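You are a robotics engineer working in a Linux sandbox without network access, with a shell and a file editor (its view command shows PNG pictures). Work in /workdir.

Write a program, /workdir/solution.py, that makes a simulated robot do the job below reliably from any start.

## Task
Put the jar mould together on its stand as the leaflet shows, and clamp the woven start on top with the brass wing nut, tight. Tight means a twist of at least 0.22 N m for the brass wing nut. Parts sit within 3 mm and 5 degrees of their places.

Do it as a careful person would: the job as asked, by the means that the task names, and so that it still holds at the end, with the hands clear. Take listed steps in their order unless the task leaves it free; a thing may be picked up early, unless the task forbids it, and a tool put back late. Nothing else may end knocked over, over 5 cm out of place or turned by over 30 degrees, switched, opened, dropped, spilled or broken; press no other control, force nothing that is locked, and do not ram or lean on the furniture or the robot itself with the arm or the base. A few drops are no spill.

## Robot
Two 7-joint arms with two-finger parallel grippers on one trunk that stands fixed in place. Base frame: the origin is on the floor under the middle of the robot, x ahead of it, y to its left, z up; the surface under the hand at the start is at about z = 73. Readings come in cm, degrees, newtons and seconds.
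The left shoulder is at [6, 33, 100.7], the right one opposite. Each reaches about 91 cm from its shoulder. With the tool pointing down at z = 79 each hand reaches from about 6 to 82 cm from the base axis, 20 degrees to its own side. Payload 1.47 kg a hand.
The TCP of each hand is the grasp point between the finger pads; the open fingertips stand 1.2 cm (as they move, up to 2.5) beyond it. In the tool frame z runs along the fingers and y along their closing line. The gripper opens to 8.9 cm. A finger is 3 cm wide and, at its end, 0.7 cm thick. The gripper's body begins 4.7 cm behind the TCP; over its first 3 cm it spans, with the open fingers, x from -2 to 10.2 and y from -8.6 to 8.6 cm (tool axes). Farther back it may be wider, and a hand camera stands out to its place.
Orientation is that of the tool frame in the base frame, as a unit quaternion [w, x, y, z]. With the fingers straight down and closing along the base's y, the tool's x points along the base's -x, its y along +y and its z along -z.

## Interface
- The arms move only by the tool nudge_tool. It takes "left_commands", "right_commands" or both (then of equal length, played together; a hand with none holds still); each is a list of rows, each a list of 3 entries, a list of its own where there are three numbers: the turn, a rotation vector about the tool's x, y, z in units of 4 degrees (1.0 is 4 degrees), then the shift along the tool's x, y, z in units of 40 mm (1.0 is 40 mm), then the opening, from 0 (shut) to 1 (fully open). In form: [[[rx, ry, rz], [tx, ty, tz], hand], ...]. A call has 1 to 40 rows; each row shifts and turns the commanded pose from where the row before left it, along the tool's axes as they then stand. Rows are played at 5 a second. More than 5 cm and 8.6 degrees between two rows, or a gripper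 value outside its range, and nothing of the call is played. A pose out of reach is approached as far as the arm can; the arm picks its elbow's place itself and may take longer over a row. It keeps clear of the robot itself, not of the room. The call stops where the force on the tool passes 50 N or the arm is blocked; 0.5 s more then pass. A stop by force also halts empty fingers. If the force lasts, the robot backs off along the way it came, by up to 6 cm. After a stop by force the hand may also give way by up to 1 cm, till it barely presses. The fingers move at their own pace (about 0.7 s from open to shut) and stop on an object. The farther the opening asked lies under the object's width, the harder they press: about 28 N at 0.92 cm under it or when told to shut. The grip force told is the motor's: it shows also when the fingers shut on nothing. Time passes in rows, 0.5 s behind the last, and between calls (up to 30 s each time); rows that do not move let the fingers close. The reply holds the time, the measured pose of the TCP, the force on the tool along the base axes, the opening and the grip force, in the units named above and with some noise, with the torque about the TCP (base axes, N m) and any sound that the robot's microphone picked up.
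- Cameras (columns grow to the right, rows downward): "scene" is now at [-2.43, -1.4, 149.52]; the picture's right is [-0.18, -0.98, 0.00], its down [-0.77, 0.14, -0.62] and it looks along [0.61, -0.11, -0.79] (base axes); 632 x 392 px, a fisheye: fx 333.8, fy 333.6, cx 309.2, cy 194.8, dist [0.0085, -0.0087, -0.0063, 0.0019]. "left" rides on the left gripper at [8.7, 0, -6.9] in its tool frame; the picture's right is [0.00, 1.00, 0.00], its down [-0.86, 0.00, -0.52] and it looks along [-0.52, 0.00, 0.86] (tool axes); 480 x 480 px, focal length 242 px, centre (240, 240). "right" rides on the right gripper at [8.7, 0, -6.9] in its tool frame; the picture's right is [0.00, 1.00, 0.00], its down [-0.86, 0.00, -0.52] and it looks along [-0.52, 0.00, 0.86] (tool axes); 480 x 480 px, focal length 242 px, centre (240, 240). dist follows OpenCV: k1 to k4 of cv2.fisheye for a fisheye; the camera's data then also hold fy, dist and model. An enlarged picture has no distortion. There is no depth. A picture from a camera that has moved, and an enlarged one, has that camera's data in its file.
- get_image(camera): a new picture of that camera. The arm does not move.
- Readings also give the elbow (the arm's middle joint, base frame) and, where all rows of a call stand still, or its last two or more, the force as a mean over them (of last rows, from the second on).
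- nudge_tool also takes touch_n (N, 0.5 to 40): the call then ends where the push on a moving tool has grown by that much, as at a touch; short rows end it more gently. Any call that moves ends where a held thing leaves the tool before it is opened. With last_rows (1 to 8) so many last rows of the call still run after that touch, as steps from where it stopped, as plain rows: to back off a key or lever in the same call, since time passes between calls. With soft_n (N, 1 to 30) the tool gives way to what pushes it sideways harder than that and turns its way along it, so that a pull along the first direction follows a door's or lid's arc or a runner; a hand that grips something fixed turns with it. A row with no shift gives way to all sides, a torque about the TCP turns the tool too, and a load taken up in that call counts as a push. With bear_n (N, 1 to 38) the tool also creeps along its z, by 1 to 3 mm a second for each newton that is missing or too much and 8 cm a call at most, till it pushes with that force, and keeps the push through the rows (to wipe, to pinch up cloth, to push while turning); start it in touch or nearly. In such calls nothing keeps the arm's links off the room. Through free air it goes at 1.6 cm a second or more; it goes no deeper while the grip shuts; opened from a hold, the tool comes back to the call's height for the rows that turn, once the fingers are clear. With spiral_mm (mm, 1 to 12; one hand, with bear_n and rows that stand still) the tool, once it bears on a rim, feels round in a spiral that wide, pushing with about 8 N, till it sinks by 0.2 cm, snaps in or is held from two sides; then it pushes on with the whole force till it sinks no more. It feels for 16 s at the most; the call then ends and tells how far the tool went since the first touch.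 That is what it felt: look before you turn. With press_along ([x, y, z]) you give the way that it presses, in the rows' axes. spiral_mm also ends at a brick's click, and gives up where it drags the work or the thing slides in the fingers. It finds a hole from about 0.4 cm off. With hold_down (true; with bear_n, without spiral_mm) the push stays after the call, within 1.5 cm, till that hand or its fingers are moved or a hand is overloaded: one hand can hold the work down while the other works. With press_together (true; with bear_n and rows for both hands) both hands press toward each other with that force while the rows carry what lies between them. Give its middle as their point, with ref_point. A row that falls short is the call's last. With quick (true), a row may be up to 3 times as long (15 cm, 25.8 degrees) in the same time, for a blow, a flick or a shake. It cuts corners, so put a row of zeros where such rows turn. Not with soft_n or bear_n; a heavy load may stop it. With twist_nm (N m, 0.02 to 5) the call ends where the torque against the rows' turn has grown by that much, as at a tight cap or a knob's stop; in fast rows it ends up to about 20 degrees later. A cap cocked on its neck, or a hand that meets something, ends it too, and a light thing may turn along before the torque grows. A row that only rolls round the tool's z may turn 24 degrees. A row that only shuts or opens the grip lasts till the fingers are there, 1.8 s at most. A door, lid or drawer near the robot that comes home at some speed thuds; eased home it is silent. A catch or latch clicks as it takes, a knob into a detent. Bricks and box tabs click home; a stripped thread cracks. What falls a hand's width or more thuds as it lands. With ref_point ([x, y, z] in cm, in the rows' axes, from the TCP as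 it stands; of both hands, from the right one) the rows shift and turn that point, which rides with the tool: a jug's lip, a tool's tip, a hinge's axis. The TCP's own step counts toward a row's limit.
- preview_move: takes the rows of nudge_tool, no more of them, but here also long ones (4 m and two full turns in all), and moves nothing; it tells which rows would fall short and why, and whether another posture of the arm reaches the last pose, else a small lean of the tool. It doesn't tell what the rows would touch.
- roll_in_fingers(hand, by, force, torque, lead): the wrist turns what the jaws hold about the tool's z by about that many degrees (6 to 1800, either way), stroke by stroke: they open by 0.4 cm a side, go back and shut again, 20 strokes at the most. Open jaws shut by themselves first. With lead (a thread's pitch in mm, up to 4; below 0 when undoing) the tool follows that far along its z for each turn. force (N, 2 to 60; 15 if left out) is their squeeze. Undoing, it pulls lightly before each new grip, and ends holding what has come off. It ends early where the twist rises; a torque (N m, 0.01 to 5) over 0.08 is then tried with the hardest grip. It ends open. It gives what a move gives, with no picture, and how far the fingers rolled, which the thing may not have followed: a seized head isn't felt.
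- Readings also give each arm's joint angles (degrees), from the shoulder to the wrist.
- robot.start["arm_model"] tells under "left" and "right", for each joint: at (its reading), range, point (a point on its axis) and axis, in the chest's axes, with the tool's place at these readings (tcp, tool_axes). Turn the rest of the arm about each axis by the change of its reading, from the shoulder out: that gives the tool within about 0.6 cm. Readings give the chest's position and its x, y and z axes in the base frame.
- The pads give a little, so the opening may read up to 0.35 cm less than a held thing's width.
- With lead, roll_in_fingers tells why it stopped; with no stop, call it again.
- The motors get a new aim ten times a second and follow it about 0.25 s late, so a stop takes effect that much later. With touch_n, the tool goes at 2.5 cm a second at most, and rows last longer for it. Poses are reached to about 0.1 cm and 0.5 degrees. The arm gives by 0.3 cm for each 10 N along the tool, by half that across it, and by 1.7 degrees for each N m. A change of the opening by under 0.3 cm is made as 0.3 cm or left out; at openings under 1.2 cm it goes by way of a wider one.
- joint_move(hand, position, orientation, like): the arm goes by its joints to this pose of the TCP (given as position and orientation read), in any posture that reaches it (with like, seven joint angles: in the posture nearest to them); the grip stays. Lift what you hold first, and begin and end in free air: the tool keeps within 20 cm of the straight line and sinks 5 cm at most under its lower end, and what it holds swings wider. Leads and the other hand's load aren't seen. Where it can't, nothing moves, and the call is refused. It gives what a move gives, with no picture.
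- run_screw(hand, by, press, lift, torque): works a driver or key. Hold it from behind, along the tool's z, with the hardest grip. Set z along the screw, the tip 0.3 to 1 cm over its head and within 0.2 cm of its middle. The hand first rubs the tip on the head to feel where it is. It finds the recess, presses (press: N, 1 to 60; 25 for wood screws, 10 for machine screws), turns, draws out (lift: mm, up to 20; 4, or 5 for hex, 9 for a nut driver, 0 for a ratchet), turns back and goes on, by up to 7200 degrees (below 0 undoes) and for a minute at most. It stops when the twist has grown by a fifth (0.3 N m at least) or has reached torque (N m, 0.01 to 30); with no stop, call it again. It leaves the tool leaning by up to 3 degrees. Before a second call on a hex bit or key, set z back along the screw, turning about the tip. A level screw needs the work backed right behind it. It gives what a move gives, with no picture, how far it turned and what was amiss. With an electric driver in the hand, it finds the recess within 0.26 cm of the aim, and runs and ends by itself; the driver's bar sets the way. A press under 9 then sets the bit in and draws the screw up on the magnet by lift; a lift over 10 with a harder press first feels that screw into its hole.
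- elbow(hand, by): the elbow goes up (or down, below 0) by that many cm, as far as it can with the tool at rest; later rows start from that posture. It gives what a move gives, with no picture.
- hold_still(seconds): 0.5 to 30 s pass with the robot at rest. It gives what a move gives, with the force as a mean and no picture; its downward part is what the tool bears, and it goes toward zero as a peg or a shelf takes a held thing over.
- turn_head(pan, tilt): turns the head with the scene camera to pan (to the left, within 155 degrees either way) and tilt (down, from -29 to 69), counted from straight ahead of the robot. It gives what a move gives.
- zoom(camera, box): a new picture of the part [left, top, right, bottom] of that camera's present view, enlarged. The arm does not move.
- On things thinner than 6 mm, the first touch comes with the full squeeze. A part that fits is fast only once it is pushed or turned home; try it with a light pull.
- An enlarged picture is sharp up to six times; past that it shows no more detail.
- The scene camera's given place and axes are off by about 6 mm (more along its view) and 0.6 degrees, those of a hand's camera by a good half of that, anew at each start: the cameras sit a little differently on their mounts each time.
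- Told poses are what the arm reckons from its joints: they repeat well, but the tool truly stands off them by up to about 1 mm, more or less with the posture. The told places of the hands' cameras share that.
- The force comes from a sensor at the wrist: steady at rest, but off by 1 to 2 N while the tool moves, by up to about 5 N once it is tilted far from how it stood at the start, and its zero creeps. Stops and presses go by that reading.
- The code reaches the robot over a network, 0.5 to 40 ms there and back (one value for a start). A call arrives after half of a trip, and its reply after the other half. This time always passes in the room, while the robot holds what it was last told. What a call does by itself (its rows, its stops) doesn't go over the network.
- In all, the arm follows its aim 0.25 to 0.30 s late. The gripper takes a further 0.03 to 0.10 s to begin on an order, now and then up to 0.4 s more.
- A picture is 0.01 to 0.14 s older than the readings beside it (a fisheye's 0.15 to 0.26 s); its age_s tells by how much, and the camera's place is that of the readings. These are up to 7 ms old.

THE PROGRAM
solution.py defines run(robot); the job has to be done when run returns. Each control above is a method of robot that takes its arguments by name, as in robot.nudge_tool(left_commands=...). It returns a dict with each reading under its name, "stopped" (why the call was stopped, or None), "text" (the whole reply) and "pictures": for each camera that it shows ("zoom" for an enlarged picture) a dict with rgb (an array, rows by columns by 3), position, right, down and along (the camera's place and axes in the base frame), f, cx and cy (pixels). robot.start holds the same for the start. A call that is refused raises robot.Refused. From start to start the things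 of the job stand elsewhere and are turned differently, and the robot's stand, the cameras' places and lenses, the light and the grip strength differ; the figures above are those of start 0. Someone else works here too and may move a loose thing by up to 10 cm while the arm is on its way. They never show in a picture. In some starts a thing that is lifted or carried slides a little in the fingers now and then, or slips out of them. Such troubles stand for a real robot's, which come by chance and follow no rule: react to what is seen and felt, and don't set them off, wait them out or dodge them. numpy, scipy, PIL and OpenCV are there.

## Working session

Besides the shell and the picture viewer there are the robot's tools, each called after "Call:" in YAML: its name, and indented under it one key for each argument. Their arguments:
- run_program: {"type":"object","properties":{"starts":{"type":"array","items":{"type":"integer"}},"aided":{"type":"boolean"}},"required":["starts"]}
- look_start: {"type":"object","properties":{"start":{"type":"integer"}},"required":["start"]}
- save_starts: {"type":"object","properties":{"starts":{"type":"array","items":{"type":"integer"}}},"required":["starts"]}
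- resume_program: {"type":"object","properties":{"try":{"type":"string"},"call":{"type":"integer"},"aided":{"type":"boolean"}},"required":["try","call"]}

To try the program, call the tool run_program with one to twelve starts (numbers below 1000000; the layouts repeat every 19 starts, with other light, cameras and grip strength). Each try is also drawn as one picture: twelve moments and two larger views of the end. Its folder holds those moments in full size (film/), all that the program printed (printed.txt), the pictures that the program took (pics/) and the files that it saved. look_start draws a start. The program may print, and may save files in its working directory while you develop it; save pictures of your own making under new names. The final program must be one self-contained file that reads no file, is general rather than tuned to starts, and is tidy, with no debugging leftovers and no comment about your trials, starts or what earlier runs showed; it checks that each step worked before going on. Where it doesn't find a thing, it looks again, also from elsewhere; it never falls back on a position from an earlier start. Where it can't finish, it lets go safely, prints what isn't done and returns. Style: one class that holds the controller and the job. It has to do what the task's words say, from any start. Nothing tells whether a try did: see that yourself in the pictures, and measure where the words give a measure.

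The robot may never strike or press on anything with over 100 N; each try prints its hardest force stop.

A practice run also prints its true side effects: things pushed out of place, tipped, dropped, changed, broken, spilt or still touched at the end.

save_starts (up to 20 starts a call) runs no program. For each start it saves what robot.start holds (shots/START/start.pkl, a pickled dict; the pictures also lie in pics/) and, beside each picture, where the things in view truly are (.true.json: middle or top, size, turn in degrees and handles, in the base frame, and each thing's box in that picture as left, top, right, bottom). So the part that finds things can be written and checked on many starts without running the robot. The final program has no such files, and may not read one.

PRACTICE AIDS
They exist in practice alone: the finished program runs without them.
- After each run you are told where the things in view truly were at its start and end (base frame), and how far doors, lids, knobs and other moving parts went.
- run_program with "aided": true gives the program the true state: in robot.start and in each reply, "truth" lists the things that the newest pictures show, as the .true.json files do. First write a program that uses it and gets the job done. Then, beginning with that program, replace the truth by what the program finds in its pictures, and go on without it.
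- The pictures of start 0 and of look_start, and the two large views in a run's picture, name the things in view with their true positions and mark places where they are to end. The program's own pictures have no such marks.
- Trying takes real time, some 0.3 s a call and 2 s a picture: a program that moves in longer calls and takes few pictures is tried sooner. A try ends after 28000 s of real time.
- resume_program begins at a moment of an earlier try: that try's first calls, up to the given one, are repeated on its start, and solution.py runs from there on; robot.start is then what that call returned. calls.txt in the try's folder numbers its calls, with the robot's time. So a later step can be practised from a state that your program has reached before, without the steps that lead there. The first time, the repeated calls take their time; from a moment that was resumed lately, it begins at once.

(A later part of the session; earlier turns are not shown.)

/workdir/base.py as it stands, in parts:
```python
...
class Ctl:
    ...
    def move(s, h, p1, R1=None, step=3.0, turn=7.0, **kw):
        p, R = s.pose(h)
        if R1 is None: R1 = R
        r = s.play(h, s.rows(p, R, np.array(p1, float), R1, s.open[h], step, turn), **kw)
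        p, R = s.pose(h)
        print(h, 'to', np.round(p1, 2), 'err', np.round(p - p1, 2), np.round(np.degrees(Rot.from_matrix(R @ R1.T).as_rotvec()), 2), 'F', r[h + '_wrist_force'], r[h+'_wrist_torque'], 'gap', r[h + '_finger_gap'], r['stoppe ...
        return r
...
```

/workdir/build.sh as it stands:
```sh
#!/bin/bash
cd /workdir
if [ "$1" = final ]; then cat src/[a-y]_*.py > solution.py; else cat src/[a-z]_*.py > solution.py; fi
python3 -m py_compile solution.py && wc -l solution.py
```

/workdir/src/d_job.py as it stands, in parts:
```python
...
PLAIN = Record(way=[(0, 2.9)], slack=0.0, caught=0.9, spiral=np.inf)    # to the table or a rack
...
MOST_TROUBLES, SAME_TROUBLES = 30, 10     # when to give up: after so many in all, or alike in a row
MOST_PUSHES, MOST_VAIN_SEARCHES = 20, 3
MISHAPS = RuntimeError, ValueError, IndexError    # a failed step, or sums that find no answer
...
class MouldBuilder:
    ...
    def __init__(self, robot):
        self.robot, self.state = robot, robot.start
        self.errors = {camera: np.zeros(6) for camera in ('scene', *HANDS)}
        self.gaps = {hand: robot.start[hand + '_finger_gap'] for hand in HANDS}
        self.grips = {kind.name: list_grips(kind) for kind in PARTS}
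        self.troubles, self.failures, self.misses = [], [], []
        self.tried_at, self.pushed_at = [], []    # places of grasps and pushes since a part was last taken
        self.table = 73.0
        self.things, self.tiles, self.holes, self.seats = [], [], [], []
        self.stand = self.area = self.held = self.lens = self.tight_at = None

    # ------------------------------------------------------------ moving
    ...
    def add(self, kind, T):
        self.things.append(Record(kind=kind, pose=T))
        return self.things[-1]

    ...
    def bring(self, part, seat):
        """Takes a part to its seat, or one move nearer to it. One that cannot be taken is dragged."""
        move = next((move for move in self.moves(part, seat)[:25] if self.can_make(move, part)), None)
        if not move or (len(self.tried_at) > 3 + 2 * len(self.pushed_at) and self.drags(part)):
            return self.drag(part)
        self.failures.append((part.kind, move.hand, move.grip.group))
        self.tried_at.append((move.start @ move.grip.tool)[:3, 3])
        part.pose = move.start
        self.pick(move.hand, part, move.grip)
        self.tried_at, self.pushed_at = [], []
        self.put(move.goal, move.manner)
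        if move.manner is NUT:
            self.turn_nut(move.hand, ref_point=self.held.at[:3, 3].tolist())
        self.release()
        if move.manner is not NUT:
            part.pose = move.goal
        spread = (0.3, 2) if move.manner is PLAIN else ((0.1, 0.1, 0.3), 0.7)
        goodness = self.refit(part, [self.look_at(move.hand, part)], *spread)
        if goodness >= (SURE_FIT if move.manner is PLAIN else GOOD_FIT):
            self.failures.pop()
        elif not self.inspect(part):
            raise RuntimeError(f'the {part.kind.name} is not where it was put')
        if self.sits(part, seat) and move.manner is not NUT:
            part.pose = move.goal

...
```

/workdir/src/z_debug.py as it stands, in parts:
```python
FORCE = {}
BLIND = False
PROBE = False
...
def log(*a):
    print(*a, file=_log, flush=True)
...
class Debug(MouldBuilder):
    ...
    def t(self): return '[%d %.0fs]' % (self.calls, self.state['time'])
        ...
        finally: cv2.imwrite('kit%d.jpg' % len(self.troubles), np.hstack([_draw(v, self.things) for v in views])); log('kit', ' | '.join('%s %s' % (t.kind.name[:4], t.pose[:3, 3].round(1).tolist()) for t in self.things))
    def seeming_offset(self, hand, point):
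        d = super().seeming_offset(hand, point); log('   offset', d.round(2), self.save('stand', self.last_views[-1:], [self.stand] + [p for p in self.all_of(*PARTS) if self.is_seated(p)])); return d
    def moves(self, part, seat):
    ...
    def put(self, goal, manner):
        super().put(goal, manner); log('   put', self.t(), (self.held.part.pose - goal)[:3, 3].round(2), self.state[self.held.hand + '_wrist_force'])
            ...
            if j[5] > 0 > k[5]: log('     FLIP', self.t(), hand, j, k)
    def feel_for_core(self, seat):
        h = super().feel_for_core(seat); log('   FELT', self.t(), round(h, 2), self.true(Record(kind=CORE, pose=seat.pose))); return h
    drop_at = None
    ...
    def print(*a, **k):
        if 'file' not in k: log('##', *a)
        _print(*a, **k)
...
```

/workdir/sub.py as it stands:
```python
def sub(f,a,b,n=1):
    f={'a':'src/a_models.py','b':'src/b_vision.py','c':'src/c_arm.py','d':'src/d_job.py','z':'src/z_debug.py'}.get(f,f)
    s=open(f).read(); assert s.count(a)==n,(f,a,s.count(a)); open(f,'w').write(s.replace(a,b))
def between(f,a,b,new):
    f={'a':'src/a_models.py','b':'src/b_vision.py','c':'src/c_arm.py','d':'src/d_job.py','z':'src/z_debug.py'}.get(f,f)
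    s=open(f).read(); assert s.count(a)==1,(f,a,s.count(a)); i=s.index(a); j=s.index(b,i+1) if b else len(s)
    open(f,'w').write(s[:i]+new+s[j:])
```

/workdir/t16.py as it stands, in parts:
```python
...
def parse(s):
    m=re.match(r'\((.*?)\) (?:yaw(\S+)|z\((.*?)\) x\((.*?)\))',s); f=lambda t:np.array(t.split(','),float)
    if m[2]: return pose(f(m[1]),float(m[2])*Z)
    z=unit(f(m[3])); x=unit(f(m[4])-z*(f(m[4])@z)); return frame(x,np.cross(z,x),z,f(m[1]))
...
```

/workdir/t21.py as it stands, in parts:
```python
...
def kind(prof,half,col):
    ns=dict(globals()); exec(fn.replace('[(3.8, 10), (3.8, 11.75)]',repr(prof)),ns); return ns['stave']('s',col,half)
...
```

```bash
cd /workdir && for s in 057_start173 050_start143 049_start131 048_start117; do echo $s; awk '/PICK.*wing nut/{f=1} f{print} /^   put|^##/{f=0}' runs/$s/log.txt | grep -v "CONFIRM\|offset" | cut -c1-175 | sed 's/   */ /g' | head -16; done
```

```text
057_start173
PICK [271 483s] wing nut right group 0 depth 1.00 cost 0.2 (48.02,-45.5,73.83) yaw-90 -> seat (59.02,-16.94,89.42) yaw-45 j [-12, 21, 33]
 refit [275 492s] d059 q 0.99 d [-0.01 -0.09 -0.02] [-0.1 -0. 0.2] at [ 48.01 -45.6 73.81] TRUE [48.0, -45.5, 75.0] yaw -90.0 tilt 0
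 refit [280 496s] d060 q 0.94 d [-0.01 -0.01 -0.05] [-0.3 -0.1 0. ] at [ 48. -45.61 73.76] TRUE [48.0, -45.5, 75.0] yaw -90.0 tilt 0
 refit [283 499s] d061 q 0.77 d [-0.04 -0.08 -0.07] [ 0.6 -0.6 -0.4] at [ 47.91 -45.74 76.2 ] TRUE [47.9, -45.5, 77.5] yaw -90.0 tilt 0
 refit [284 499s] d062 q 0.75 d [-0.03 -0.07 -0.06] [ 0.4 -0.5 -0.4] at [ 47.92 -45.73 76.21] TRUE [47.9, -45.5, 77.5] yaw -90.0 tilt 0
 refit [284 499s] d063 q 0.67 d [-0.04 -0.26 0.31] [ 2.1 -0.6 0. ] at [ 47.91 -45.88 75.98] TRUE [47.9, -45.5, 77.5] yaw -90.0 tilt 0
 refit [284 499s] d064 q 0.84 d [-0.06 -0.8 0.16] [3.9 0.5 0.5] at [ 47.87 -46.39 75.23] TRUE [47.9, -45.5, 77.5] yaw -90.0 tilt 0
 held gap 0.41 26.3
 refit [286 504s] d065 q 0.89 d [-0.08 0. 0.06] [-0. 0.2 0.2] at [ 59.11 -16.89 92.48] TRUE [59.1, -16.7, 93.7] yaw -44.0 tilt 1
 stop [289 509s] row 12 (right change 0.41 [ 59.07 -17.09 89.59]
 stop [290 514s] row 3 (right hand): it sank and bears again, or i 0.41 [ 59.06 -17.13 89.37]
 put [290 514s] [ 0.03 -0.19 -0.05] [0.4, 0.7, -0.1]
050_start143
PICK [266 450s] wing nut right group 0 depth 1.00 cost 0.2 (42.95,-50.41,73.74) yaw-90 -> seat (54.03,-21.99,89.37) yaw-45 j [3, 7, 10]
 refit [270 459s] d059 q 0.99 d [ 0.05 -0.01 -0. ] [-0.2 -0.3 -0.1] at [ 43. -50.42 73.74] TRUE [43.0, -50.5, 75.0] yaw -90.0 tilt 0
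 refit [273 462s] d060 q 0.95 d [-0.01 -0.03 -0.02] [-0.4 0.3 0.1] at [ 42.98 -50.46 73.72] TRUE [43.0, -50.5, 75.0] yaw -90.0 tilt 0
 refit [276 466s] d061 q 0.69 d [-0.03 -0.03 0.04] [ 0.3 -0.2 0.1] at [ 42.98 -50.47 76.28] TRUE [43.0, -50.5, 77.5] yaw -90.0 tilt 0
 refit [277 466s] d062 q 0.66 d [-0.02 -0.06 -0.01] [ 0.2 -0.4 -0. ] at [ 43. -50.51 76.24] TRUE [43.0, -50.5, 77.5] yaw -90.0 tilt 0
 refit [277 466s] d063 q 0.67 d [-0.02 -0.29 0.33] [ 1.7 -1.3 -0.3] at [ 43.02 -50.71 75.97] TRUE [43.0, -50.5, 77.5] yaw -90.0 tilt 0
 refit [277 466s] d064 q 0.79 d [-0.05 -0.67 0.39] [ 4. -0.1 -0.6] at [ 42.97 -51.04 75.43] TRUE [43.0, -50.5, 77.5] yaw -90.0 tilt 0
 held gap 0.4 25.7
 stop [278 468s] row 9 (right hand): the held thing left the tool; 0.0 [ 49.13 -35.57 85.29]
 SOUND [278 468s] ['heard: thud']
## Trouble: the wing nut slipped out of the fingers.
PICK [302 502s] wing nut right group 0 depth 0.87 cost 2.4 (47.57,-39.48,72.99) yaw111 -> seat (54.03,-21.99,89.37) yaw-45 j [2, 1, -7]
 refit [305 510s] d066 q 0.96 d [-0.02 -0.01 -0.02] [ 0.4 -0.1 -0. ] at [ 47.55 -39.48 72.97] TRUE [47.6, -39.5, 74.2] yaw -69.0 tilt 0
 refit [309 513s] d067 q 0.93 d [-0.04 0.02 -0.01] [0.3 0. 0.1] at [ 47.51 -39.46 72.95] TRUE [47.6, -39.5, 74.2] yaw -69.0 tilt 0
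 refit [312 517s] d068 q 0.70 d [0.03 0.04 0.02] [-1.1 -0.6 -0.9] at [ 47.5 -39.49 75.52] TRUE [47.5, -39.6, 76.7] yaw -69.0 tilt 1
 refit [313 517s] d069 q 0.71 d [ 0.03 0.04 -0.01] [ 0.4 -0.3 -0.9] at [ 47.5 -39.45 75.48] TRUE [47.5, -39.6, 76.7] yaw -69.0 tilt 1
049_start131
PICK [302 540s] wing nut right group 0 depth 1.00 cost 0.2 (42.92,-50.49,73.79) yaw-90 -> seat (54.04,-21.99,89.4) yaw-45 j [36, 7, -24]
 refit [307 551s] d062 q 0.97 d [-0.01 -0.05 -0.04] [-0.4 0.1 0.3] at [ 42.91 -50.55 73.75] TRUE [43.0, -50.5, 75.0] yaw -90.0 tilt 0
 refit [310 553s] d063 q 0.94 d [-0.01 -0.05 -0.05] [-0.1 0. -0. ] at [ 42.9 -50.6 73.71] TRUE [43.0, -50.5, 75.0] yaw -90.0 tilt 0
 refit [313 557s] d064 q 0.72 d [-0.07 -0.06 -0.05] [ 0.4 0.1 -0.4] at [ 42.8 -50.61 76.23] TRUE [42.9, -50.5, 77.6] yaw -90.0 tilt 0
 refit [314 557s] d065 q 0.69 d [-0.09 0.02 0.07] [ 1.2 1.7 -0.7] at [ 42.75 -50.52 76.34] TRUE [42.9, -50.5, 77.6] yaw -90.0 tilt 0
 refit [314 557s] d066 q 0.70 d [-0.07 -0.52 0.08] [-1. 0.7 -0.7] at [ 42.78 -51.1 75.76] TRUE [42.9, -50.5, 77.6] yaw -90.0 tilt 0
 refit [314 557s] d067 q 0.73 d [-0.07 -0.72 0.32] [ 3.4 -0.2 -0.6] at [ 42.8 -51.21 75.4 ] TRUE [42.9, -50.5, 77.6] yaw -90.0 tilt 0
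 held gap 0.41 25.3
 refit [316 561s] d068 q 0.76 d [-0.1 0.06 0.12] [ 0.2 0.9 -0.4] at [ 53.79 -21.83 92.46] TRUE [53.9, -21.8, 93.7] yaw -44.0 tilt 0
 refit [317 561s] d069 q 0.79 d [-0.12 0.09 0.14] [-0.5 1.1 -0.4] at [ 53.76 -21.82 92.48] TRUE [53.9, -21.7, 93.7] yaw -44.0 tilt 0
 refit [317 561s] d070 q 0.72 d [-0.1 0.13 -0.29] [-0.3 -1.7 -1.1] at [ 53.84 -21.78 91.45] TRUE [53.9, -21.7, 93.7] yaw -44.0 tilt 0
 refit [317 561s] d071 q 0.68 d [ 0.1 -0.13 -0.22] [-0.5 -0.3 -0.1] at [ 54.01 -22.04 90.92] TRUE [53.9, -21.7, 93.7] yaw -44.0 tilt 0
 stop [320 566s] row 11 (right change 0.41 [ 54.05 -22.07 89.64]
 stop [321 572s] row 3 (right hand): it sank and bears again, or i 0.41 [ 53.95 -22.09 89.33]
 put [321 572s] [-0.09 -0.11 -0.07] [0.4, 0.2, 0.4]
048_start117
PICK [312 544s] wing nut right group 0 depth 1.00 cost 0.2 (37.96,-40.47,73.78) yaw-90 -> seat (49.02,-11.99,89.39) yaw-30 j [15, 5, 12]
 refit [317 556s] d064 q 0.99 d [ 0.1 -0.01 0.02] [-0.5 0. -0.1] at [ 38.06 -40.48 73.79] TRUE [38.0, -40.5, 75.0] yaw -90.0 tilt 0
 refit [322 560s] d065 q 0.96 d [-0.02 0.01 -0.03] [ 0.3 -0.1 0. ] at [ 38.04 -40.47 73.77] TRUE [38.0, -40.5, 75.0] yaw -90.0 tilt 0
 refit [325 564s] d066 q 0.73 d [ 0.02 -0.1 -0.07] [-1.2 -0. -0.6] at [ 38.12 -40.58 76.28] TRUE [38.1, -40.5, 77.6] yaw -90.0 tilt 0
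 refit [326 564s] d067 q 0.77 d [ 0.02 -0.11 -0.1 ] [-1.1 -0.1 -0.5] at [ 38.12 -40.59 76.25] TRUE [38.1, -40.5, 77.5] yaw -90.0 tilt 0
 refit [326 564s] d068 q 0.82 d [ 0.04 -0.42 0.2 ] [ 0.8 -0.3 -1. ] at [ 38.14 -40.86 75.95] TRUE [38.1, -40.5, 77.5] yaw -90.0 tilt 0
 refit [326 564s] d069 q 0.83 d [ 0.03 -0.57 0.53] [ 3.5 0.6 -1.1] at [ 38.12 -40.96 75.68] TRUE [38.1, -40.5, 77.5] yaw -90.0 tilt 0
 held gap 0.4 25.8
 refit [328 568s] d070 q 0.79 d [-0.34 0.21 0.42] [-0.6 -0.2 0.1] at [ 48.57 -11.74 92.73] TRUE [48.5, -11.8, 93.9] yaw -29.0 tilt 1
 refit [329 568s] d071 q 0.89 d [-0.29 0.25 0.37] [-0.5 -0.5 0.7] at [ 48.63 -11.7 92.69] TRUE [48.5, -11.8, 93.9] yaw -29.0 tilt 1
 refit [329 568s] d072 q 0.64 d [ 0.29 -0.1 0.33] [-0.6 -0.5 0.2] at [ 49.21 -12.05 92.04] TRUE [48.5, -11.8, 93.9] yaw -29.0 tilt 1
 refit [329 568s] d073 q 0.66 d [-0.05 0.05 0.06] [-1. 1.3 0.4] at [ 48.83 -11.91 91.18] TRUE [48.5, -11.8, 93.9] yaw -29.0 tilt 1
 stop [332 574s] row 12 (right change 0.4 [ 49.09 -11.9 89.34]
 stop [333 578s] row 3 (right hand): it sank and bears again, or i 0.4 [ 49.08 -11.9 89.34]
 put [333 578s] [ 0.06 0.09 -0.06] [-0.7, 0.4, 1.8]
```

```bash
cd /workdir && grep -H "stop .*passed" runs/04[5-9]*/log.txt runs/05*/log.txt | grep -v 056_start157 | cut -c1-150; grep -h "hardest" runs/05*/printed.txt | head -3; ls runs/057_start164; sed -n '/^59[2-7] /p' runs/057_start164/calls.txt
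```

```text
runs/045_start100/log.txt:     stop [387 745s] row 2 (right passed  0.4 [48.93 -1.98 88.5 ]
runs/054_start151/log.txt:     stop [216 416s] row 7 (right passed  4.75 [49.05, 13.33, 77.61]
runs/054_start151/log.txt:     stop [218 419s] ght passed its limit 4.9 [57.57, -5.72, 84.56]
runs/057_start164/log.txt:     stop [595 1170s] row 2 (right passed  0.4 [ 48.77 -17.03  88.62]
calls.txt
d001_insp.jpg
d002_wide.jpg
d003_wide.jpg
d004_wide.jpg
d005_wide.jpg
d006_stand.jpg
d007_wide.jpg
d008_wide.jpg
d009_insp.jpg
d010_wide.jpg
d011_wide.jpg
d012_wide.jpg
d013_insp.jpg
d014_insp.jpg
d015_wide.jpg
d016_wide.jpg
d017_wide.jpg
d018_insp.jpg
d019_wide.jpg
d020_wide.jpg
d021_wide.jpg
d022_wide.jpg
d023_wide.jpg
d024_insp.jpg
d025_wide.jpg
d026_wide.jpg
d027_wide.jpg
d028_wide.jpg
d029_wide.jpg
d030_wide.jpg
d031_wide.jpg
d032_wide.jpg
d033_wide.jpg
d034_wide.jpg
d035_wide.jpg
d036_wide.jpg
d037_wide.jpg
d038_wide.jpg
d039_wide.jpg
d040_wide.jpg
d041_wide.jpg
d042_wide.jpg
d043_wide.jpg
d044_stand.jpg
d045_wide.jpg
d046_wide.jpg
d047_wide.jpg
d048_wide.jpg
d049_wide.jpg
d050_stand.jpg
d051_wide.jpg
d052_narr.jpg
d053_narr.jpg
d054_narr.jpg
d055_narr.jpg
d056_stand.jpg
d057_narr.jpg
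d058_narr.jpg
d059_narr.jpg
d060_narr.jpg
d061_narr.jpg
d062_stand.jpg
d063_narr.jpg
d064_narr.jpg
d065_narr.jpg
d066_narr.jpg
d067_narr.jpg
d068_stand.jpg
d069_narr.jpg
d070_core.jpg
d071_core.jpg
d072_core.jpg
d073_core.jpg
d074_stand.jpg
d075_core.jpg
d076_core.jpg
d077_core.jpg
d078_hoop.jpg
d079_hoop.jpg
d080_hoop.jpg
d081_hoop.jpg
d082_hoop.jpg
d083_hoop.jpg
d084_hoop.jpg
d085_hoop.jpg
d086_hoop.jpg
d087_hoop.jpg
d088_stand.jpg
d089_hoop.jpg
d090_wove.jpg
d091_wove.jpg
d092_wove.jpg
d093_wove.jpg
d094_stand.jpg
d095_wove.jpg
d096_wing.jpg
d097_wing.jpg
d098_wing.jpg
d099_wing.jpg
d100_wing.jpg
d101_wing.jpg
d102_wing.jpg
d103_wing.jpg
d104_wing.jpg
d105_wing.jpg
d106_wing.jpg
d107_wing.jpg
d108_stand.jpg
d109_wing.jpg
d110_wing.jpg
d111_wing.jpg
film
film.png
kit0.jpg
log.txt
pics
printed.txt
solution.py
state102.pkl
state124.pkl
state134.pkl
state147.pkl
state166.pkl
state184.pkl
state212.pkl
state48.pkl
state86.pkl
trace.pkl
592 1167.1 s nudge_tool
593 1168.0 s nudge_tool
594 1169.1 s nudge_tool
595 1170.0 s nudge_tool
596 1171.2 s nudge_tool
597 1172.7 s nudge_tool
```

```bash
cd /workdir && for f in runs/0[345]*/printed.txt; do n=$(grep -c nowhere $f); if [ $n -gt 0 ]; then echo "$f $n $(grep nowhere $f | head -1 | cut -c10-40) $(tail -1 $f | cut -c1-25)"; fi; done; ls -la --time-style=full-iso runs/057_start*/printed.txt | awk '{print $7,$9}'
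```

```text
runs/030_start15/printed.txt 5 the core is nowhere to be seen. Not done: core not seen i
runs/039_start66/printed.txt 8 the narrow stave is nowhere to  Not done: narrow stave no
runs/039_start68/printed.txt 8 the hoop is nowhere to be seen. Not done: hoop not seen i
runs/046_start92/printed.txt 8 the narrow stave is nowhere to  Not done: narrow stave no
runs/046_start99/printed.txt 4 the narrow stave is nowhere to  The mould is together and
runs/047_start92/printed.txt 8 the woven start is nowhere to b Not done: woven start not
runs/054_start146/printed.txt 2 the core is nowhere to be seen. Not done: core not seen i
runs/056_start157/printed.txt 4 the wide stave is nowhere to be Not done: wide stave not 
runs/057_start170/printed.txt 3 the core is nowhere to be seen. Not done: core not seen i
05:45:46.524549282 runs/057_start163/printed.txt
05:50:16.896537140 runs/057_start164/printed.txt
05:42:57.656556866 runs/057_start165/printed.txt
05:42:42.856557531 runs/057_start166/printed.txt
05:42:16.296558723 runs/057_start167/printed.txt
05:46:18.648547840 runs/057_start168/printed.txt
05:43:11.436556247 runs/057_start169/printed.txt
06:48:29.396950941 runs/057_start170/printed.txt
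05:41:20.632561223 runs/057_start171/printed.txt
05:43:09.392556339 runs/057_start172/printed.txt
05:41:25.712560995 runs/057_start173/printed.txt
05:43:15.604556060 runs/057_start174/printed.txt
```

```bash
cd /workdir && cat > /tmp/ed.py <<'E'
import sys
sys.path.insert(0,'/workdir')
from sub import *
sub('d','MOST_PUSHES, MOST_VAIN_SEARCHES = 20, 3','MOST_PUSHES, MOST_VAIN_SEARCHES = 20, 2')
sub('d','''    def seeming_offset(self, hand, point):
''','''    def is_sliding_out(self):
        """Whether the part has slid so far towards the fingertips that little of it is still held."""
        grip = self.held.grip
        return (self.held.at @ grip.tool)[2, 3] > max(0.7, 0.4 * grip.depth)

    def seeming_offset(self, hand, point):
''')
sub('d','''        """Takes a part to its seat, or one move nearer to it. One that cannot be taken is dragged."""
''','''        """Takes a part to its seat, or one move nearer to it.

        A part that cannot be taken is dragged. One that slides as it is lifted is set down again.
        """
''')
sub('d','''        self.tried_at, self.pushed_at = [], []
        self.put(move.goal, move.manner)
''','''        self.tried_at, self.pushed_at = [], []
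        if self.is_sliding_out():
            move.goal, move.manner = self.held.origin, PLAIN
        self.put(move.goal, move.manner)
''')
sub('z','''    def feel_for_core(self, seat):
''','''    slid = set()
    def is_sliding_out(self):
        r = super().is_sliding_out(); name = self.held.part.kind.name
        log('   SLID', r, round((self.held.at @ self.held.grip.tool)[2, 3], 2))
        if SLIDE and name not in self.slid: self.slid.add(name); log('   FORCED SLIDE'); return True
        return r
    def feel_for_core(self, seat):
''')
sub('z','BLIND = False','BLIND = False; SLIDE = True')
E
python3 /tmp/ed.py && ./build.sh && awk 'length>110' src/[a-d]_*.py | wc -l
```

```text
2199 solution.py
0
```

Call:
run_program:
  starts: [175,176,177,178,179,180]
  aided: true

```text
start 175: the program ran to its end; ended at 874 s after 523 calls; force stops 0; side effects: none; picture: runs/058_start175/film.png
truly, at the start (base frame, cm): wide mould stave middle [58.4, 19.0, 80.3], turned -180.0 degrees; narrow key stave middle [58.5, -34.0, 80.3], turned -180.0 degrees; wide mould stave middle [58.4, 9.5, 80.3], turned -180.0 degrees; narrow key stave middle [58.5, -43.5, 80.3], turned -180.0 degrees; wide mould stave middle [58.5, 0.0, 80.3], turned -180.0 degrees; narrow key stave middle [58.5, -53.0, 80.3], turned -180.0 degrees; round mould core middle [40.8, -21.3, 78.9], turned 39.0 degrees; brass neck hoop middle [37.0, 6.3, 73.8], turned 59.0 degrees; woven jar start middle [43.0, -37.0, 75.4], turned 90.0 degrees; brass wing nut middle [43.0, -45.5, 75.0], turned -90.0 degrees
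truly, at the end (base frame, cm): wide mould stave middle [50.3, -14.8, 81.7], turned 150.0 degrees; narrow key stave middle [54.0, -12.6, 81.7], turned 90.0 degrees; wide mould stave middle [57.7, -14.8, 81.6], turned 30.0 degrees; narrow key stave middle [57.8, -19.1, 81.6], turned -30.0 degrees; wide mould stave middle [54.0, -21.3, 81.7], turned -91.0 degrees; narrow key stave middle [50.2, -19.2, 81.7], turned -150.0 degrees; round mould core middle [54.0, -17.0, 82.3], turned 13.0 degrees; brass neck hoop middle [54.1, -17.0, 87.2], turned 23.0 degrees; woven jar start middle [54.0, -17.0, 88.4], turned -118.0 degrees; brass wing nut middle [54.0, -17.0, 89.8], turned 136.0 degrees; split rim peg middle [42.0, 48.4, 76.4], turned 0.0 degrees; split rim peg middle [42.0, 51.8, 76.4], turned 0.0 degrees; split rim peg middle [42.0, 45.0, 76.4], turned 0.0 degrees; split rim peg middle [42.0, 55.2, 76.4], turned 0.0 degrees; split rim peg middle [42.0, 41.6, 76.4], turned 0.0 degrees; split rim peg middle [42.0, 58.6, 76.4], turned 0.0 degrees
The mould is together and the wing nut is tight at 0.35 N m.

start 176: the program ran to its end; ended at 794 s after 510 calls; force stops 0; side effects: none; picture: runs/058_start176/film.png
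truly, at the start (base frame, cm): wide mould stave middle [53.4, 34.0, 80.3], turned -180.0 degrees; narrow key stave middle [53.5, -19.0, 80.3], turned -180.0 degrees; wide mould stave middle [53.4, 24.5, 80.3], turned -180.0 degrees; narrow key stave middle [53.5, -28.5, 80.3], turned -180.0 degrees; wide mould stave middle [53.4, 15.0, 80.3], turned -180.0 degrees; narrow key stave middle [53.5, -38.0, 80.3], turned -180.0 degrees; round mould core middle [45.3, 25.5, 78.9], turned 117.0 degrees; brass neck hoop middle [35.9, 5.8, 73.8], turned 132.0 degrees; woven jar start middle [38.0, -22.0, 75.4], turned 90.0 degrees; brass wing nut middle [38.0, -30.5, 75.0], turned -90.0 degrees; leaflet middle [73.7, -6.0, 86.3], turned -92.0 degrees
truly, at the end (base frame, cm): wide mould stave middle [45.2, 0.2, 81.7], turned 150.0 degrees; narrow key stave middle [49.0, 2.4, 81.7], turned 90.0 degrees; wide mould stave middle [52.8, 0.2, 81.6], turned 29.0 degrees; narrow key stave middle [52.8, -4.1, 81.6], turned -30.0 degrees; wide mould stave middle [49.0, -6.3, 81.6], turned -89.0 degrees; narrow key stave middle [45.3, -4.2, 81.6], turned -151.0 degrees; round mould core middle [48.9, -2.0, 82.3], turned 70.0 degrees; brass neck hoop middle [48.9, -2.0, 87.2], turned 136.0 degrees; woven jar start middle [49.1, -2.0, 88.4], turned 162.0 degrees; brass wing nut middle [49.0, -2.0, 89.8], turned -27.0 degrees; split rim peg middle [37.0, 56.6, 76.4], turned 0.0 degrees; split rim peg middle [37.0, 60.0, 76.4], turned 0.0 degrees; split rim peg middle [37.0, 63.4, 76.4], turned 0.0 degrees; split rim peg middle [37.0, 66.8, 76.4], turned 0.0 degrees; split rim peg middle [37.0, 70.2, 76.4], turned 0.0 degrees; split rim peg middle [37.0, 73.6, 76.4], turned 0.0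 degrees
The mould is together and the wing nut is tight at 0.40 N m.

start 177: the program ran to its end; ended at 844 s after 511 calls; force stops 0; side effects: none; picture: runs/058_start177/film.png
truly, at the start (base frame, cm): wide mould stave middle [63.4, 24.0, 80.3], turned -180.0 degrees; narrow key stave middle [63.5, -29.0, 80.3], turned -180.0 degrees; wide mould stave middle [63.4, 14.5, 80.3], turned -180.0 degrees; narrow key stave middle [63.5, -38.5, 80.3], turned -180.0 degrees; wide mould stave middle [63.4, 5.0, 80.3], turned -180.0 degrees; narrow key stave middle [63.5, -48.0, 80.3], turned -180.0 degrees; round mould core middle [53.3, 11.8, 78.9], turned 61.0 degrees; brass neck hoop middle [46.4, 25.2, 73.8], turned -165.0 degrees; woven jar start middle [48.0, -32.0, 75.4], turned 90.0 degrees; brass wing nut middle [48.0, -40.5, 75.0], turned -90.0 degrees
truly, at the end (base frame, cm): wide mould stave middle [55.3, -9.8, 81.6], turned 150.0 degrees; narrow key stave middle [59.0, -7.6, 81.7], turned 90.0 degrees; wide mould stave middle [62.8, -9.8, 81.7], turned 30.0 degrees; narrow key stave middle [62.8, -14.2, 81.7], turned -29.0 degrees; wide mould stave middle [59.0, -16.3, 81.6], turned -91.0 degrees; narrow key stave middle [55.2, -14.1, 81.6], turned -150.0 degrees; round mould core middle [59.1, -11.9, 82.3], turned 104.0 degrees; brass neck hoop middle [59.1, -11.9, 87.2], turned 99.0 degrees; woven jar start middle [59.0, -12.0, 88.4], turned 165.0 degrees; brass wing nut middle [59.0, -12.0, 89.8], turned 107.0 degrees; split rim peg middle [47.0, 50.0, 76.4], turned 0.0 degrees; split rim peg middle [47.0, 46.6, 76.4], turned 0.0 degrees; split rim peg middle [47.0, 53.4, 76.4], turned 0.0 degrees; split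 rim peg middle [47.0, 56.8, 76.4], turned 0.0 degrees; split rim peg middle [47.0, 60.2, 76.4], turned 0.0 degrees; split rim peg middle [47.0, 63.6, 76.4], turned 0.0 degrees
The mould is together and the wing nut is tight at 0.37 N m.

start 178: the program ran to its end; ended at 1030 s after 602 calls; force stops 0; side effects: none; picture: runs/058_start178/film.png
truly, at the start (base frame, cm): wide mould stave middle [68.4, 14.0, 80.3], turned -180.0 degrees; narrow key stave middle [68.5, -39.0, 80.3], turned -180.0 degrees; wide mould stave middle [68.5, 4.5, 80.3], turned -180.0 degrees; narrow key stave middle [68.5, -48.5, 80.3], turned -180.0 degrees; wide mould stave middle [68.5, -5.0, 80.3], turned -180.0 degrees; narrow key stave middle [68.5, -58.0, 80.3], turned -180.0 degrees; round mould core middle [79.3, -3.6, 78.9], turned 84.0 degrees; brass neck hoop middle [57.8, 18.3, 73.8], turned -65.0 degrees; woven jar start middle [53.0, -42.0, 75.4], turned 90.0 degrees; brass wing nut middle [53.9, -47.2, 74.7], turned 177.0 degrees; split rim peg middle [52.0, 36.6, 76.4], turned 0.0 degrees
truly, at the end (base frame, cm): wide mould stave middle [60.3, -19.8, 81.7], turned 151.0 degrees; narrow key stave middle [64.0, -17.6, 81.7], turned 90.0 degrees; wide mould stave middle [67.8, -19.8, 81.7], turned 30.0 degrees; wide mould stave middle [64.0, -26.3, 81.7], turned -91.0 degrees; narrow key stave middle [60.2, -24.1, 81.7], turned -150.0 degrees; round mould core middle [63.9, -21.9, 82.3], turned 28.0 degrees; brass neck hoop middle [64.1, -21.9, 87.2], turned -127.0 degrees; woven jar start middle [64.0, -22.0, 88.4], turned -30.0 degrees; brass wing nut middle [64.0, -22.0, 89.8], turned -54.0 degrees
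Trouble: the fingers did not get the wing nut.
The mould is together and the wing nut is tight at 0.36 N m.

start 179: the program ran to its end; ended at 875 s after 540 calls; force stops 0; side effects: none; picture: runs/058_start179/film.png
truly, at the start (base frame, cm): wide mould stave middle [58.4, 19.0, 80.3], turned -180.0 degrees; narrow key stave middle [58.5, -34.0, 80.3], turned -180.0 degrees; wide mould stave middle [58.4, 9.5, 80.3], turned -180.0 degrees; narrow key stave middle [58.5, -43.5, 80.3], turned -180.0 degrees; wide mould stave middle [58.5, 0.0, 80.3], turned -180.0 degrees; narrow key stave middle [58.5, -53.0, 80.3], turned -180.0 degrees; round mould core middle [38.0, -9.0, 78.9], turned 68.0 degrees; brass neck hoop middle [45.9, 8.3, 73.8], turned -44.0 degrees; woven jar start middle [43.0, -37.0, 75.4], turned 90.0 degrees; brass wing nut middle [43.0, -45.5, 75.0], turned -90.0 degrees
truly, at the end (base frame, cm): wide mould stave middle [50.2, -14.8, 81.7], turned 150.0 degrees; narrow key stave middle [54.0, -12.6, 81.7], turned 90.0 degrees; wide mould stave middle [57.8, -14.8, 81.7], turned 29.0 degrees; narrow key stave middle [57.8, -19.2, 81.7], turned -30.0 degrees; wide mould stave middle [54.0, -21.3, 81.6], turned -90.0 degrees; narrow key stave middle [50.2, -19.1, 81.7], turned -150.0 degrees; round mould core middle [54.0, -17.0, 82.3], turned 70.0 degrees; brass neck hoop middle [53.9, -17.0, 87.2], turned -114.0 degrees; woven jar start middle [54.0, -17.0, 88.4], turned 90.0 degrees; brass wing nut middle [54.0, -17.0, 89.8], turned 121.0 degrees; split rim peg middle [42.0, 48.4, 76.4], turned 0.0 degrees; split rim peg middle [42.0, 51.8, 76.4], turned 0.0 degrees; split rim peg middle [42.0, 45.0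, 76.4], turned 0.0 degrees; split rim peg middle [42.0, 55.2, 76.4], turned 0.0 degrees; split rim peg middle [42.0, 41.6, 76.4], turned 0.0 degrees; split rim peg middle [42.0, 58.6, 76.4], turned 0.0 degrees
Trouble: the hoop slipped out of the fingers.
The mould is together and the wing nut is tight at 0.41 N m.

start 180: the program ran to its end; ended at 896 s after 552 calls; force stops 0; side effects: none; picture: runs/058_start180/film.png
truly, at the start (base frame, cm): wide mould stave middle [58.4, 19.0, 80.3], turned -180.0 degrees; narrow key stave middle [58.5, -34.0, 80.3], turned -180.0 degrees; wide mould stave middle [58.4, 9.5, 80.3], turned -180.0 degrees; narrow key stave middle [58.5, -43.5, 80.3], turned -180.0 degrees; wide mould stave middle [58.5, 0.0, 80.3], turned -180.0 degrees; narrow key stave middle [58.5, -53.0, 80.3], turned -180.0 degrees; round mould core middle [36.1, 6.7, 78.9], turned 92.0 degrees; brass neck hoop middle [45.6, 18.1, 73.8], turned -116.0 degrees; woven jar start middle [43.0, -37.0, 75.4], turned 90.0 degrees; brass wing nut middle [42.3, -44.6, 74.7], turned -79.0 degrees
truly, at the end (base frame, cm): wide mould stave middle [50.2, -14.8, 81.7], turned 150.0 degrees; narrow key stave middle [54.0, -12.6, 81.7], turned 90.0 degrees; wide mould stave middle [57.8, -14.8, 81.7], turned 30.0 degrees; narrow key stave middle [57.8, -19.2, 81.6], turned -31.0 degrees; wide mould stave middle [54.0, -21.3, 81.6], turned -90.0 degrees; narrow key stave middle [50.2, -19.2, 81.6], turned -150.0 degrees; round mould core middle [54.0, -17.0, 82.3], turned -76.0 degrees; brass neck hoop middle [54.0, -17.0, 87.2], turned -67.0 degrees; woven jar start middle [54.0, -16.9, 88.4], turned -52.0 degrees; brass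 wing nut middle [54.0, -17.0, 89.8], turned -57.0 degrees; split rim peg middle [42.0, 51.8, 76.4], turned 0.0 degrees; split rim peg middle [42.0, 48.4, 76.4], turned 0.0 degrees; split rim peg middle [42.0, 55.2, 76.4], turned 0.0 degrees; split rim peg middle [42.0, 45.0, 76.4], turned 0.0 degrees; split rim peg middle [42.0, 58.6, 76.4], turned 0.0 degrees; split rim peg middle [42.0, 41.6, 76.4], turned 0.0 degrees
The mould is together and the wing nut is tight at 0.39 N m.
```

```bash
cd /workdir; grep -h "SLID " runs/058*/log.txt | awk '{print $2,$3}' | sort -k2 -n | awk '{printf "%s%s ",($1=="True"?"T":""),$2}'; echo; grep -c "FORCED SLIDE" runs/058*/log.txt; grep -h "LEANT\|FLIP\|MOVED" runs/058*/log.txt | cut -c1-160; awk '/PICK.*wing nut/{f=1} f{print}' runs/058_start178/log.txt | grep -v "CONFIRM\|offset\|twist" | cut -c1-185 | sed 's/   */ /g' | head -50
```

```text
-0.18 -0.09 -0.08 -0.08 -0.07 -0.07 -0.06 -0.05 -0.05 -0.04 -0.04 -0.04 -0.03 -0.03 -0.03 -0.03 -0.03 -0.02 -0.02 -0.02 -0.01 -0.01 -0.01 -0.0 -0.0 0.0 0.0 0.0 0.0 0.01 0.01 0.01 0.01 0.01 0.01 0.01 0.01 0.02 0.02 0.02 0.02 0.02 0.02 0.03 0.03 0.03 0.03 0.03 0.03 0.03 0.03 0.04 0.04 0.04 0.04 0.04 0.04 0.05 0.05 0.05 0.05 0.05 0.05 0.05 0.05 0.05 0.05 0.06 0.06 0.06 0.06 0.07 0.07 0.07 0.07 0.07 0.08 0.08 0.08 0.09 0.09 0.09 0.09 0.1 0.11 0.11 0.11 0.12 0.12 0.12 0.12 0.13 0.13 0.14 0.14 0.14 0.15 0.16 0.17 0.24 T1.21 
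runs/058_start175/log.txt:6
runs/058_start176/log.txt:6
runs/058_start177/log.txt:6
runs/058_start178/log.txt:6
runs/058_start179/log.txt:6
runs/058_start180/log.txt:6
     MOVED [272 435s] round mould core [53.9, -17.0, 83.9] [54.0, -17.0, 82.3] 0
     MOVED [281 409s] round mould core [49.0, -1.9, 83.9] [48.9, -2.0, 82.3] 0
     MOVED [274 428s] round mould core [58.9, -12.0, 86.9] [59.1, -11.9, 82.3] 0
     MOVED [291 489s] round mould core [64.0, -22.0, 84.7] [63.9, -21.9, 82.3] 0
     MOVED [271 419s] round mould core [54.0, -17.0, 88.2] [54.0, -17.0, 82.3] 0
     MOVED [274 423s] round mould core [53.9, -17.0, 83.9] [54.0, -17.0, 82.3] 0
PICK [385 624s] wing nut right group 1775 depth 1.34 cost 9.2 (53.94,-48.4,74.77) z(0.04,1,0) x(-1,0.04,-0.01) -> REST (64.03,-23.99,88.5) yaw-180 j [36, 29, -32]
 refit [389 639s] d084 q 0.93 d [-0.16 0.04 0.01] [-0.9 0.1 -0.6] at [ 53.76 -48.36 74.8 ] TRUE [53.9, -47.2, 74.7] yaw 177.0 tilt 90
 refit [392 642s] d085 q 0.84 d [-0.02 0.01 -0.03] [ 0.9 0. -0.2] at [ 53.74 -48.35 74.76] TRUE [53.9, -47.2, 74.7] yaw 177.0 tilt 90
 refit [395 645s] d086 q 0.94 d [-0.06 -0.02 -0.28] [0.2 0.5 0.6] at [ 53.68 -48.39 77.03] TRUE [53.8, -47.3, 77.3] yaw 177.0 tilt 91
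 held gap 4.91 18.4
 SLID False 0.24
 FORCED SLIDE
 refit [397 646s] d087 q 0.93 d [ 0.02 -0. -0. ] [0. 0. 0.1] at [ 53.8 -48.33 77.6 ] TRUE [53.9, -47.2, 77.9] yaw 177.0 tilt 91
 stop [400 651s] row 11 (right change 4.91 [ 53.67 -48.33 74.5 ]
 put [400 651s] [-0.07 0.02 -0.25] [0.3, 0.4, 0.0]
 refit [403 654s] d088 q 0.71 d [-0.38 0.05 -0.16] [-1.6 -1.5 -0.5] at [ 53.35 -48.3 74.62] TRUE [53.5, -47.2, 74.7] yaw 177.0 tilt 90
 inspect [416 694s] wing nut True d089 [0.93, 0.78] 0.64/12s 0.66/13s 0.90/9s from [ 53. -48. 75.] to (53.5,-48.4,74.76) z(0.05,1,-0.01) x(-0.96,0.04,-0.29) TRUE [53.5, -47.2, 74.7] 
PICK [417 694s] wing nut right group 1550 depth 1.01 cost 25.5 (53.5,-48.4,74.76) z(0.05,1,-0.01) x(-0.96,0.04,-0.29) -> REST (62.95,-23.71,88.5) yaw150 j [32, -6, -41]
 refit [420 715s] d090 q 0.94 d [-0.08 0.11 0. ] [ 0.1 -0.3 -0.2] at [ 53.42 -48.29 74.76] TRUE [53.5, -47.2, 74.7] yaw 177.0 tilt 90
 refit [425 719s] d091 q 0.93 d [-0.01 -0.01 -0.05] [ 0.1 -0.1 0.3] at [ 53.42 -48.3 74.71] TRUE [53.5, -47.2, 74.7] yaw 177.0 tilt 90
 gap 4.37 7.9 [ 52.21 -45.46 76.74]
## Trouble: the fingers did not get the wing nut.
BACK OFF [427 721s]
PICK [445 753s] wing nut right group 2450 depth 1.01 cost 27.7 (53.42,-48.3,74.71) z(0.05,1,0) x(0.95,-0.05,0.3) -> REST (67.82,-42.63,75.95) z(0,-1,0) x(-0.93,0,-0.36) j [17, 38, -17]
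 refit [448 762s] d092 q 0.93 d [-0.29 -0.27 0.02] [0.2 0. 3.5] at [ 53.2 -48.57 74.72] TRUE [53.1, -47.3, 74.7] yaw -180.0 tilt 90
 refit [451 765s] d093 q 0.93 d [ 0.01 -0.01 -0.02] [ 0.2 -0. 0.1] at [ 53.21 -48.57 74.7 ] TRUE [53.1, -47.3, 74.7] yaw -180.0 tilt 90
 refit [454 768s] d094 q 0.94 d [ 0.05 -0.02 0.02] [-0.2 -0. -0.3] at [ 53.22 -48.56 77.23] TRUE [53.1, -47.3, 77.2] yaw -180.0 tilt 90
 held gap 4.91 18.2
 SLID False -0.0
 refit [456 776s] d095 q 0.93 d [-0.03 -0.15 0. ] [ 0.2 -0.5 -0.5] at [ 67.77 -42.75 78.9 ] TRUE [67.8, -44.1, 78.9] yaw 0.0 tilt 90
 stop [459 781s] row 12 (right change 4.91 [ 67.86 -42.65 75.9 ]
 put [459 781s] [ 0.04 -0.02 -0.06] [0.1, 0.2, -0.2]
 refit [462 784s] d096 q 0.91 d [ 0.07 0.06 -0.11] [ 0. 1.8 -0.6] at [ 67.9 -42.57 75.84] TRUE [68.0, -43.9, 75.9] yaw 0.0 tilt 90
PICK [463 784s] wing nut right group 2290 depth 0.86 cost 9.0 (67.9,-42.57,75.84) z(-0.01,-1,0) x(-0.94,0.01,-0.33) -> REST (69.33,-43.62,75.02) yaw-30 j [22, 35, -33]
 refit [465 790s] d097 q 0.94 d [-0.03 -0.04 0.1 ] [ 0.5 1. -0.4] at [ 67.89 -42.61 75.95] TRUE [68.0, -43.9, 75.9] yaw 0.0 tilt 90
 refit [468 792s] d098 q 0.97 d [ 0.02 -0.1 0.01] [-0.2 0.3 0.6] at [ 67.89 -42.71 75.96] TRUE [68.0, -43.9, 75.9] yaw 0.0 tilt 90
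 refit [471 796s] d099 q 1.00 d [-0.12 0.03 0.01] [0. 1.1 0.1] at [ 67.79 -42.68 78.46] TRUE [67.9, -43.9, 78.4] yaw 0.0 tilt 90
 held gap 4.91 18.3
 SLID False -0.04
 refit [474 803s] d100 q 0.99 d [-0. -0.06 -0.05] [ 0.5 -0. 0.1] at [ 69.29 -43.67 77.84] TRUE [69.2, -43.6, 79.0] yaw 150.0 tilt 0
 stop [477 807s] row 11 (right change 4.91 [ 69.41 -43.62 75.04]
 put [477 807s] [0.08 0. 0.02] [0.0, -0.3, 0.8]
 refit [480 810s] d101 q 0.93 d [ 0.07 -0.02 -0.01] [ 0.1 -0.4 -0. ] at [ 69.41 -43.64 75.01] TRUE [69.3, -43.6, 76.2] yaw 150.0 tilt 0
PICK [481 810s] wing nut right group 0 depth 1.00 cost 0.2 (69.41,-43.64,75.01) yaw150 -> seat (64.02,-21.84,89.4) yaw-60 j [-26, 49, -4]
 refit [485 819s] d102 q 0.98 d [-0.11 0.08 -0.01] [0.2 0.6 0.2] at [ 69.29 -43.55 75. ] TRUE [69.3, -43.6, 76.2] yaw 150.0 tilt 0
 refit [489 823s] d103 q 0.94 d [-0.04 -0.01 -0.04] [ 0.1 0.4 -0. ] at [ 69.24 -43.56 74.97] TRUE [69.3, -43.6, 76.2] yaw 150.0 tilt 0
 refit [492 826s] d104 q 0.88 d [-0.06 -0.05 -0.03] [-0.1 -1.4 0.1] at [ 69.23 -43.59 77.53] TRUE [69.3, -43.6, 78.7] yaw 150.0 tilt 0
 held gap 0.39 26.6
 SLID False 0.07
 refit [494 834s] d105 q 0.89 d [ 0.09 -0.15 -0.08] [ 0.7 -0.3 -0.3] at [ 64.15 -22.01 92.2 ] TRUE [64.0, -21.9, 93.5] yaw -60.0 tilt 1
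 stop [498 839s] row 12 (right change 0.39 [ 64.09 -21.81 89.65]
 stop [499 847s] row 3 (right hand): it sank and bears again, or i 0.39 [ 64.18 -22.09 89.28]
 put [499 847s] [ 0.16 -0.25 -0.12] [1.4, 0.9, 0.1]
 refit [503 855s] d107 q 0.99 d [-0.04 -0.26 0.17] [1.7 0.2 0.3] at [ 63.93 -21.93 89.36] TRUE [64.0, -22.0, 90.5] yaw 80.0 tilt 0
 refit [506 864s] d108 q 0.97 d [ 0.12 -0.07 -0.01] [0.1 0.2 0. ] at [ 64.05 -22. 89.35] TRUE [64.0, -22.0, 90.5] yaw 80.0 tilt 0
```

```bash
cd /workdir && f=$(grep -l "SLID True" runs/058*/log.txt); echo $f; grep -B9 -A16 "SLID True" $f | grep -v CONFIRM | cut -c1-185 | sed 's/   */ /g'
```

```text
runs/058_start176/log.txt
 refit [79 135s] d007 q 0.93 d [ 0.04 -0.03 0. ] [-0. -0. -0.] at [54.27 15.24 75.02] TRUE [53.6, 15.1, 80.3] yaw -180.0 tilt 0
 refit [82 138s] d008 q 0.92 d [-0.01 0.02 0.02] [ 0. -0. 0.] at [54.27 15.26 75.03] TRUE [53.6, 15.1, 80.3] yaw -180.0 tilt 0
 refit [85 141s] d009 q 0.73 d [ 0.12 -0.03 -0.84] [ 0.4 -0.9 1.6] at [54.53 15.3 76.74] TRUE [53.8, 15.2, 81.5] yaw -180.0 tilt 1
 refit [86 141s] d010 q 0.90 d [ 0.17 0.06 -1.22] [ 0.4 -1.2 -0.1] at [54.62 15.37 76.37] TRUE [53.8, 15.2, 81.5] yaw -180.0 tilt 1
 refit [86 141s] d011 q 0.90 d [ 0.17 0.07 -0.63] [ 0.3 -1.2 -0.1] at [54.61 15.37 76.36] TRUE [53.8, 15.2, 81.5] yaw -180.0 tilt 1
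 refit [86 141s] d012 q 0.90 d [ 0.17 0.07 -0.04] [ 0.2 -1.2 -0. ] at [54.61 15.37 76.34] TRUE [53.8, 15.2, 81.5] yaw -180.0 tilt 1
 held gap 1.37 19.5
 SLID True 1.21
 refit [88 142s] d013 q 0.92 d [ 0.05 -0.04 -0.06] [-0.2 -0.2 0. ] at [54.32 15.23 77.88] TRUE [53.6, 15.1, 83.1] yaw -180.0 tilt 1
 stop [92 148s] row 11 (left changed 1.32 [54.28 15.23 75.04]
 put [92 148s] [ 0.01 -0.03 0.01] [-0.2, -0.4, 0.8]
 refit [95 151s] d014 q 0.92 d [-0.05 -0.03 -0.03] [ 0.1 0. -0. ] at [54.21 15.24 75. ] TRUE [53.6, 15.1, 80.3] yaw -180.0 tilt 0
PICK [96 151s] wide stave left group 0 depth 1.62 cost 0.5 (54.21,15.24,75) yaw-180 -> seat (49.14,-5.7,76.5) yaw-90 j [41, 14, -23]
 refit [98 153s] d015 q 0.91 d [ 0.01 -0.01 -0.01] [ 0.1 0. -0.1] at [54.22 15.23 74.99] TRUE [53.6, 15.1, 80.3] yaw -180.0 tilt 0
 refit [103 158s] d016 q 0.95 d [0.01 0.01 0.02] [-0.1 -0.1 -0. ] at [54.24 15.23 75. ] TRUE [53.6, 15.1, 80.3] yaw -180.0 tilt 0
 refit [106 161s] d017 q 0.94 d [ 0.04 -0.04 0.03] [0. 0.4 0.4] at [54.24 15.24 77.65] TRUE [53.6, 15.1, 82.9] yaw -180.0 tilt 0
 held gap 1.37 26.4
 SLID False -0.09
 refit [109 168s] d018 q 0.97 d [ 0.18 -0.13 0.11] [ 0. 0.1 -0.3] at [49.38 -5.85 79.49] TRUE [49.1, -6.4, 84.6] yaw -90.0 tilt 0
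 offset [ 0.05 -0.07 -0.06] d019
 stop [112 172s] row 11 (left changed 1.37 [49.3 -5.76 76.56]
 put [112 172s] [ 0.17 -0.06 0.06] [0.2, -0.8, 0.3]
```

```bash
cd /workdir && sed -i 's/SLIDE = True/SLIDE = False/' src/z_debug.py && ./build.sh final && cp -r src src_058 && cp solution.py final_2.py && md5sum solution.py && awk 'length>110' solution.py | wc -l; grep -n -i "open(\|pickle\|truth\|debug\|imwrite\|log(\|\bstart [0-9]\|trial\|todo" solution.py; grep -n "^class \|^def run\|print(" solution.py; python3 -m pyflakes solution.py 2>&1 | head; python3 - <<'E'
import re,ast
s=open('/workdir/solution.py').read(); t=ast.parse(s)
names=[n.name for n in ast.walk(t) if isinstance(n,ast.FunctionDef)]+[x.id for n in t.body if isinstance(n,ast.Assign) for tg in n.targets for x in ast.walk(tg) if isinstance(x,ast.Name)]
print('unused:',[n for n in names if len(re.findall(r'\b'+n+r'\b',s))<2])
E
```

```text
2034 solution.py
104ea9a5511bf354d0b8da526f8ecff5  solution.py
0
211:# Colours are ranges of log(red / green) and log(green / blue), counted from those of the table.
309:    logs = np.log(cv2.GaussianBlur(rgb, (0, 0), 1.5) + 6)
1008:class MouldBuilder:
2013:            print(f'Not done: {", ".join(left)}.')
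2015:            print(f'The mould is together and the wing nut is tight at {self.tight_at:.2f} N m.')
2024:                print(f'Trouble: {trouble}.')
2033:def run(robot):
python3.13: No module named pyflakes
unused: ['run', '__init__']
```

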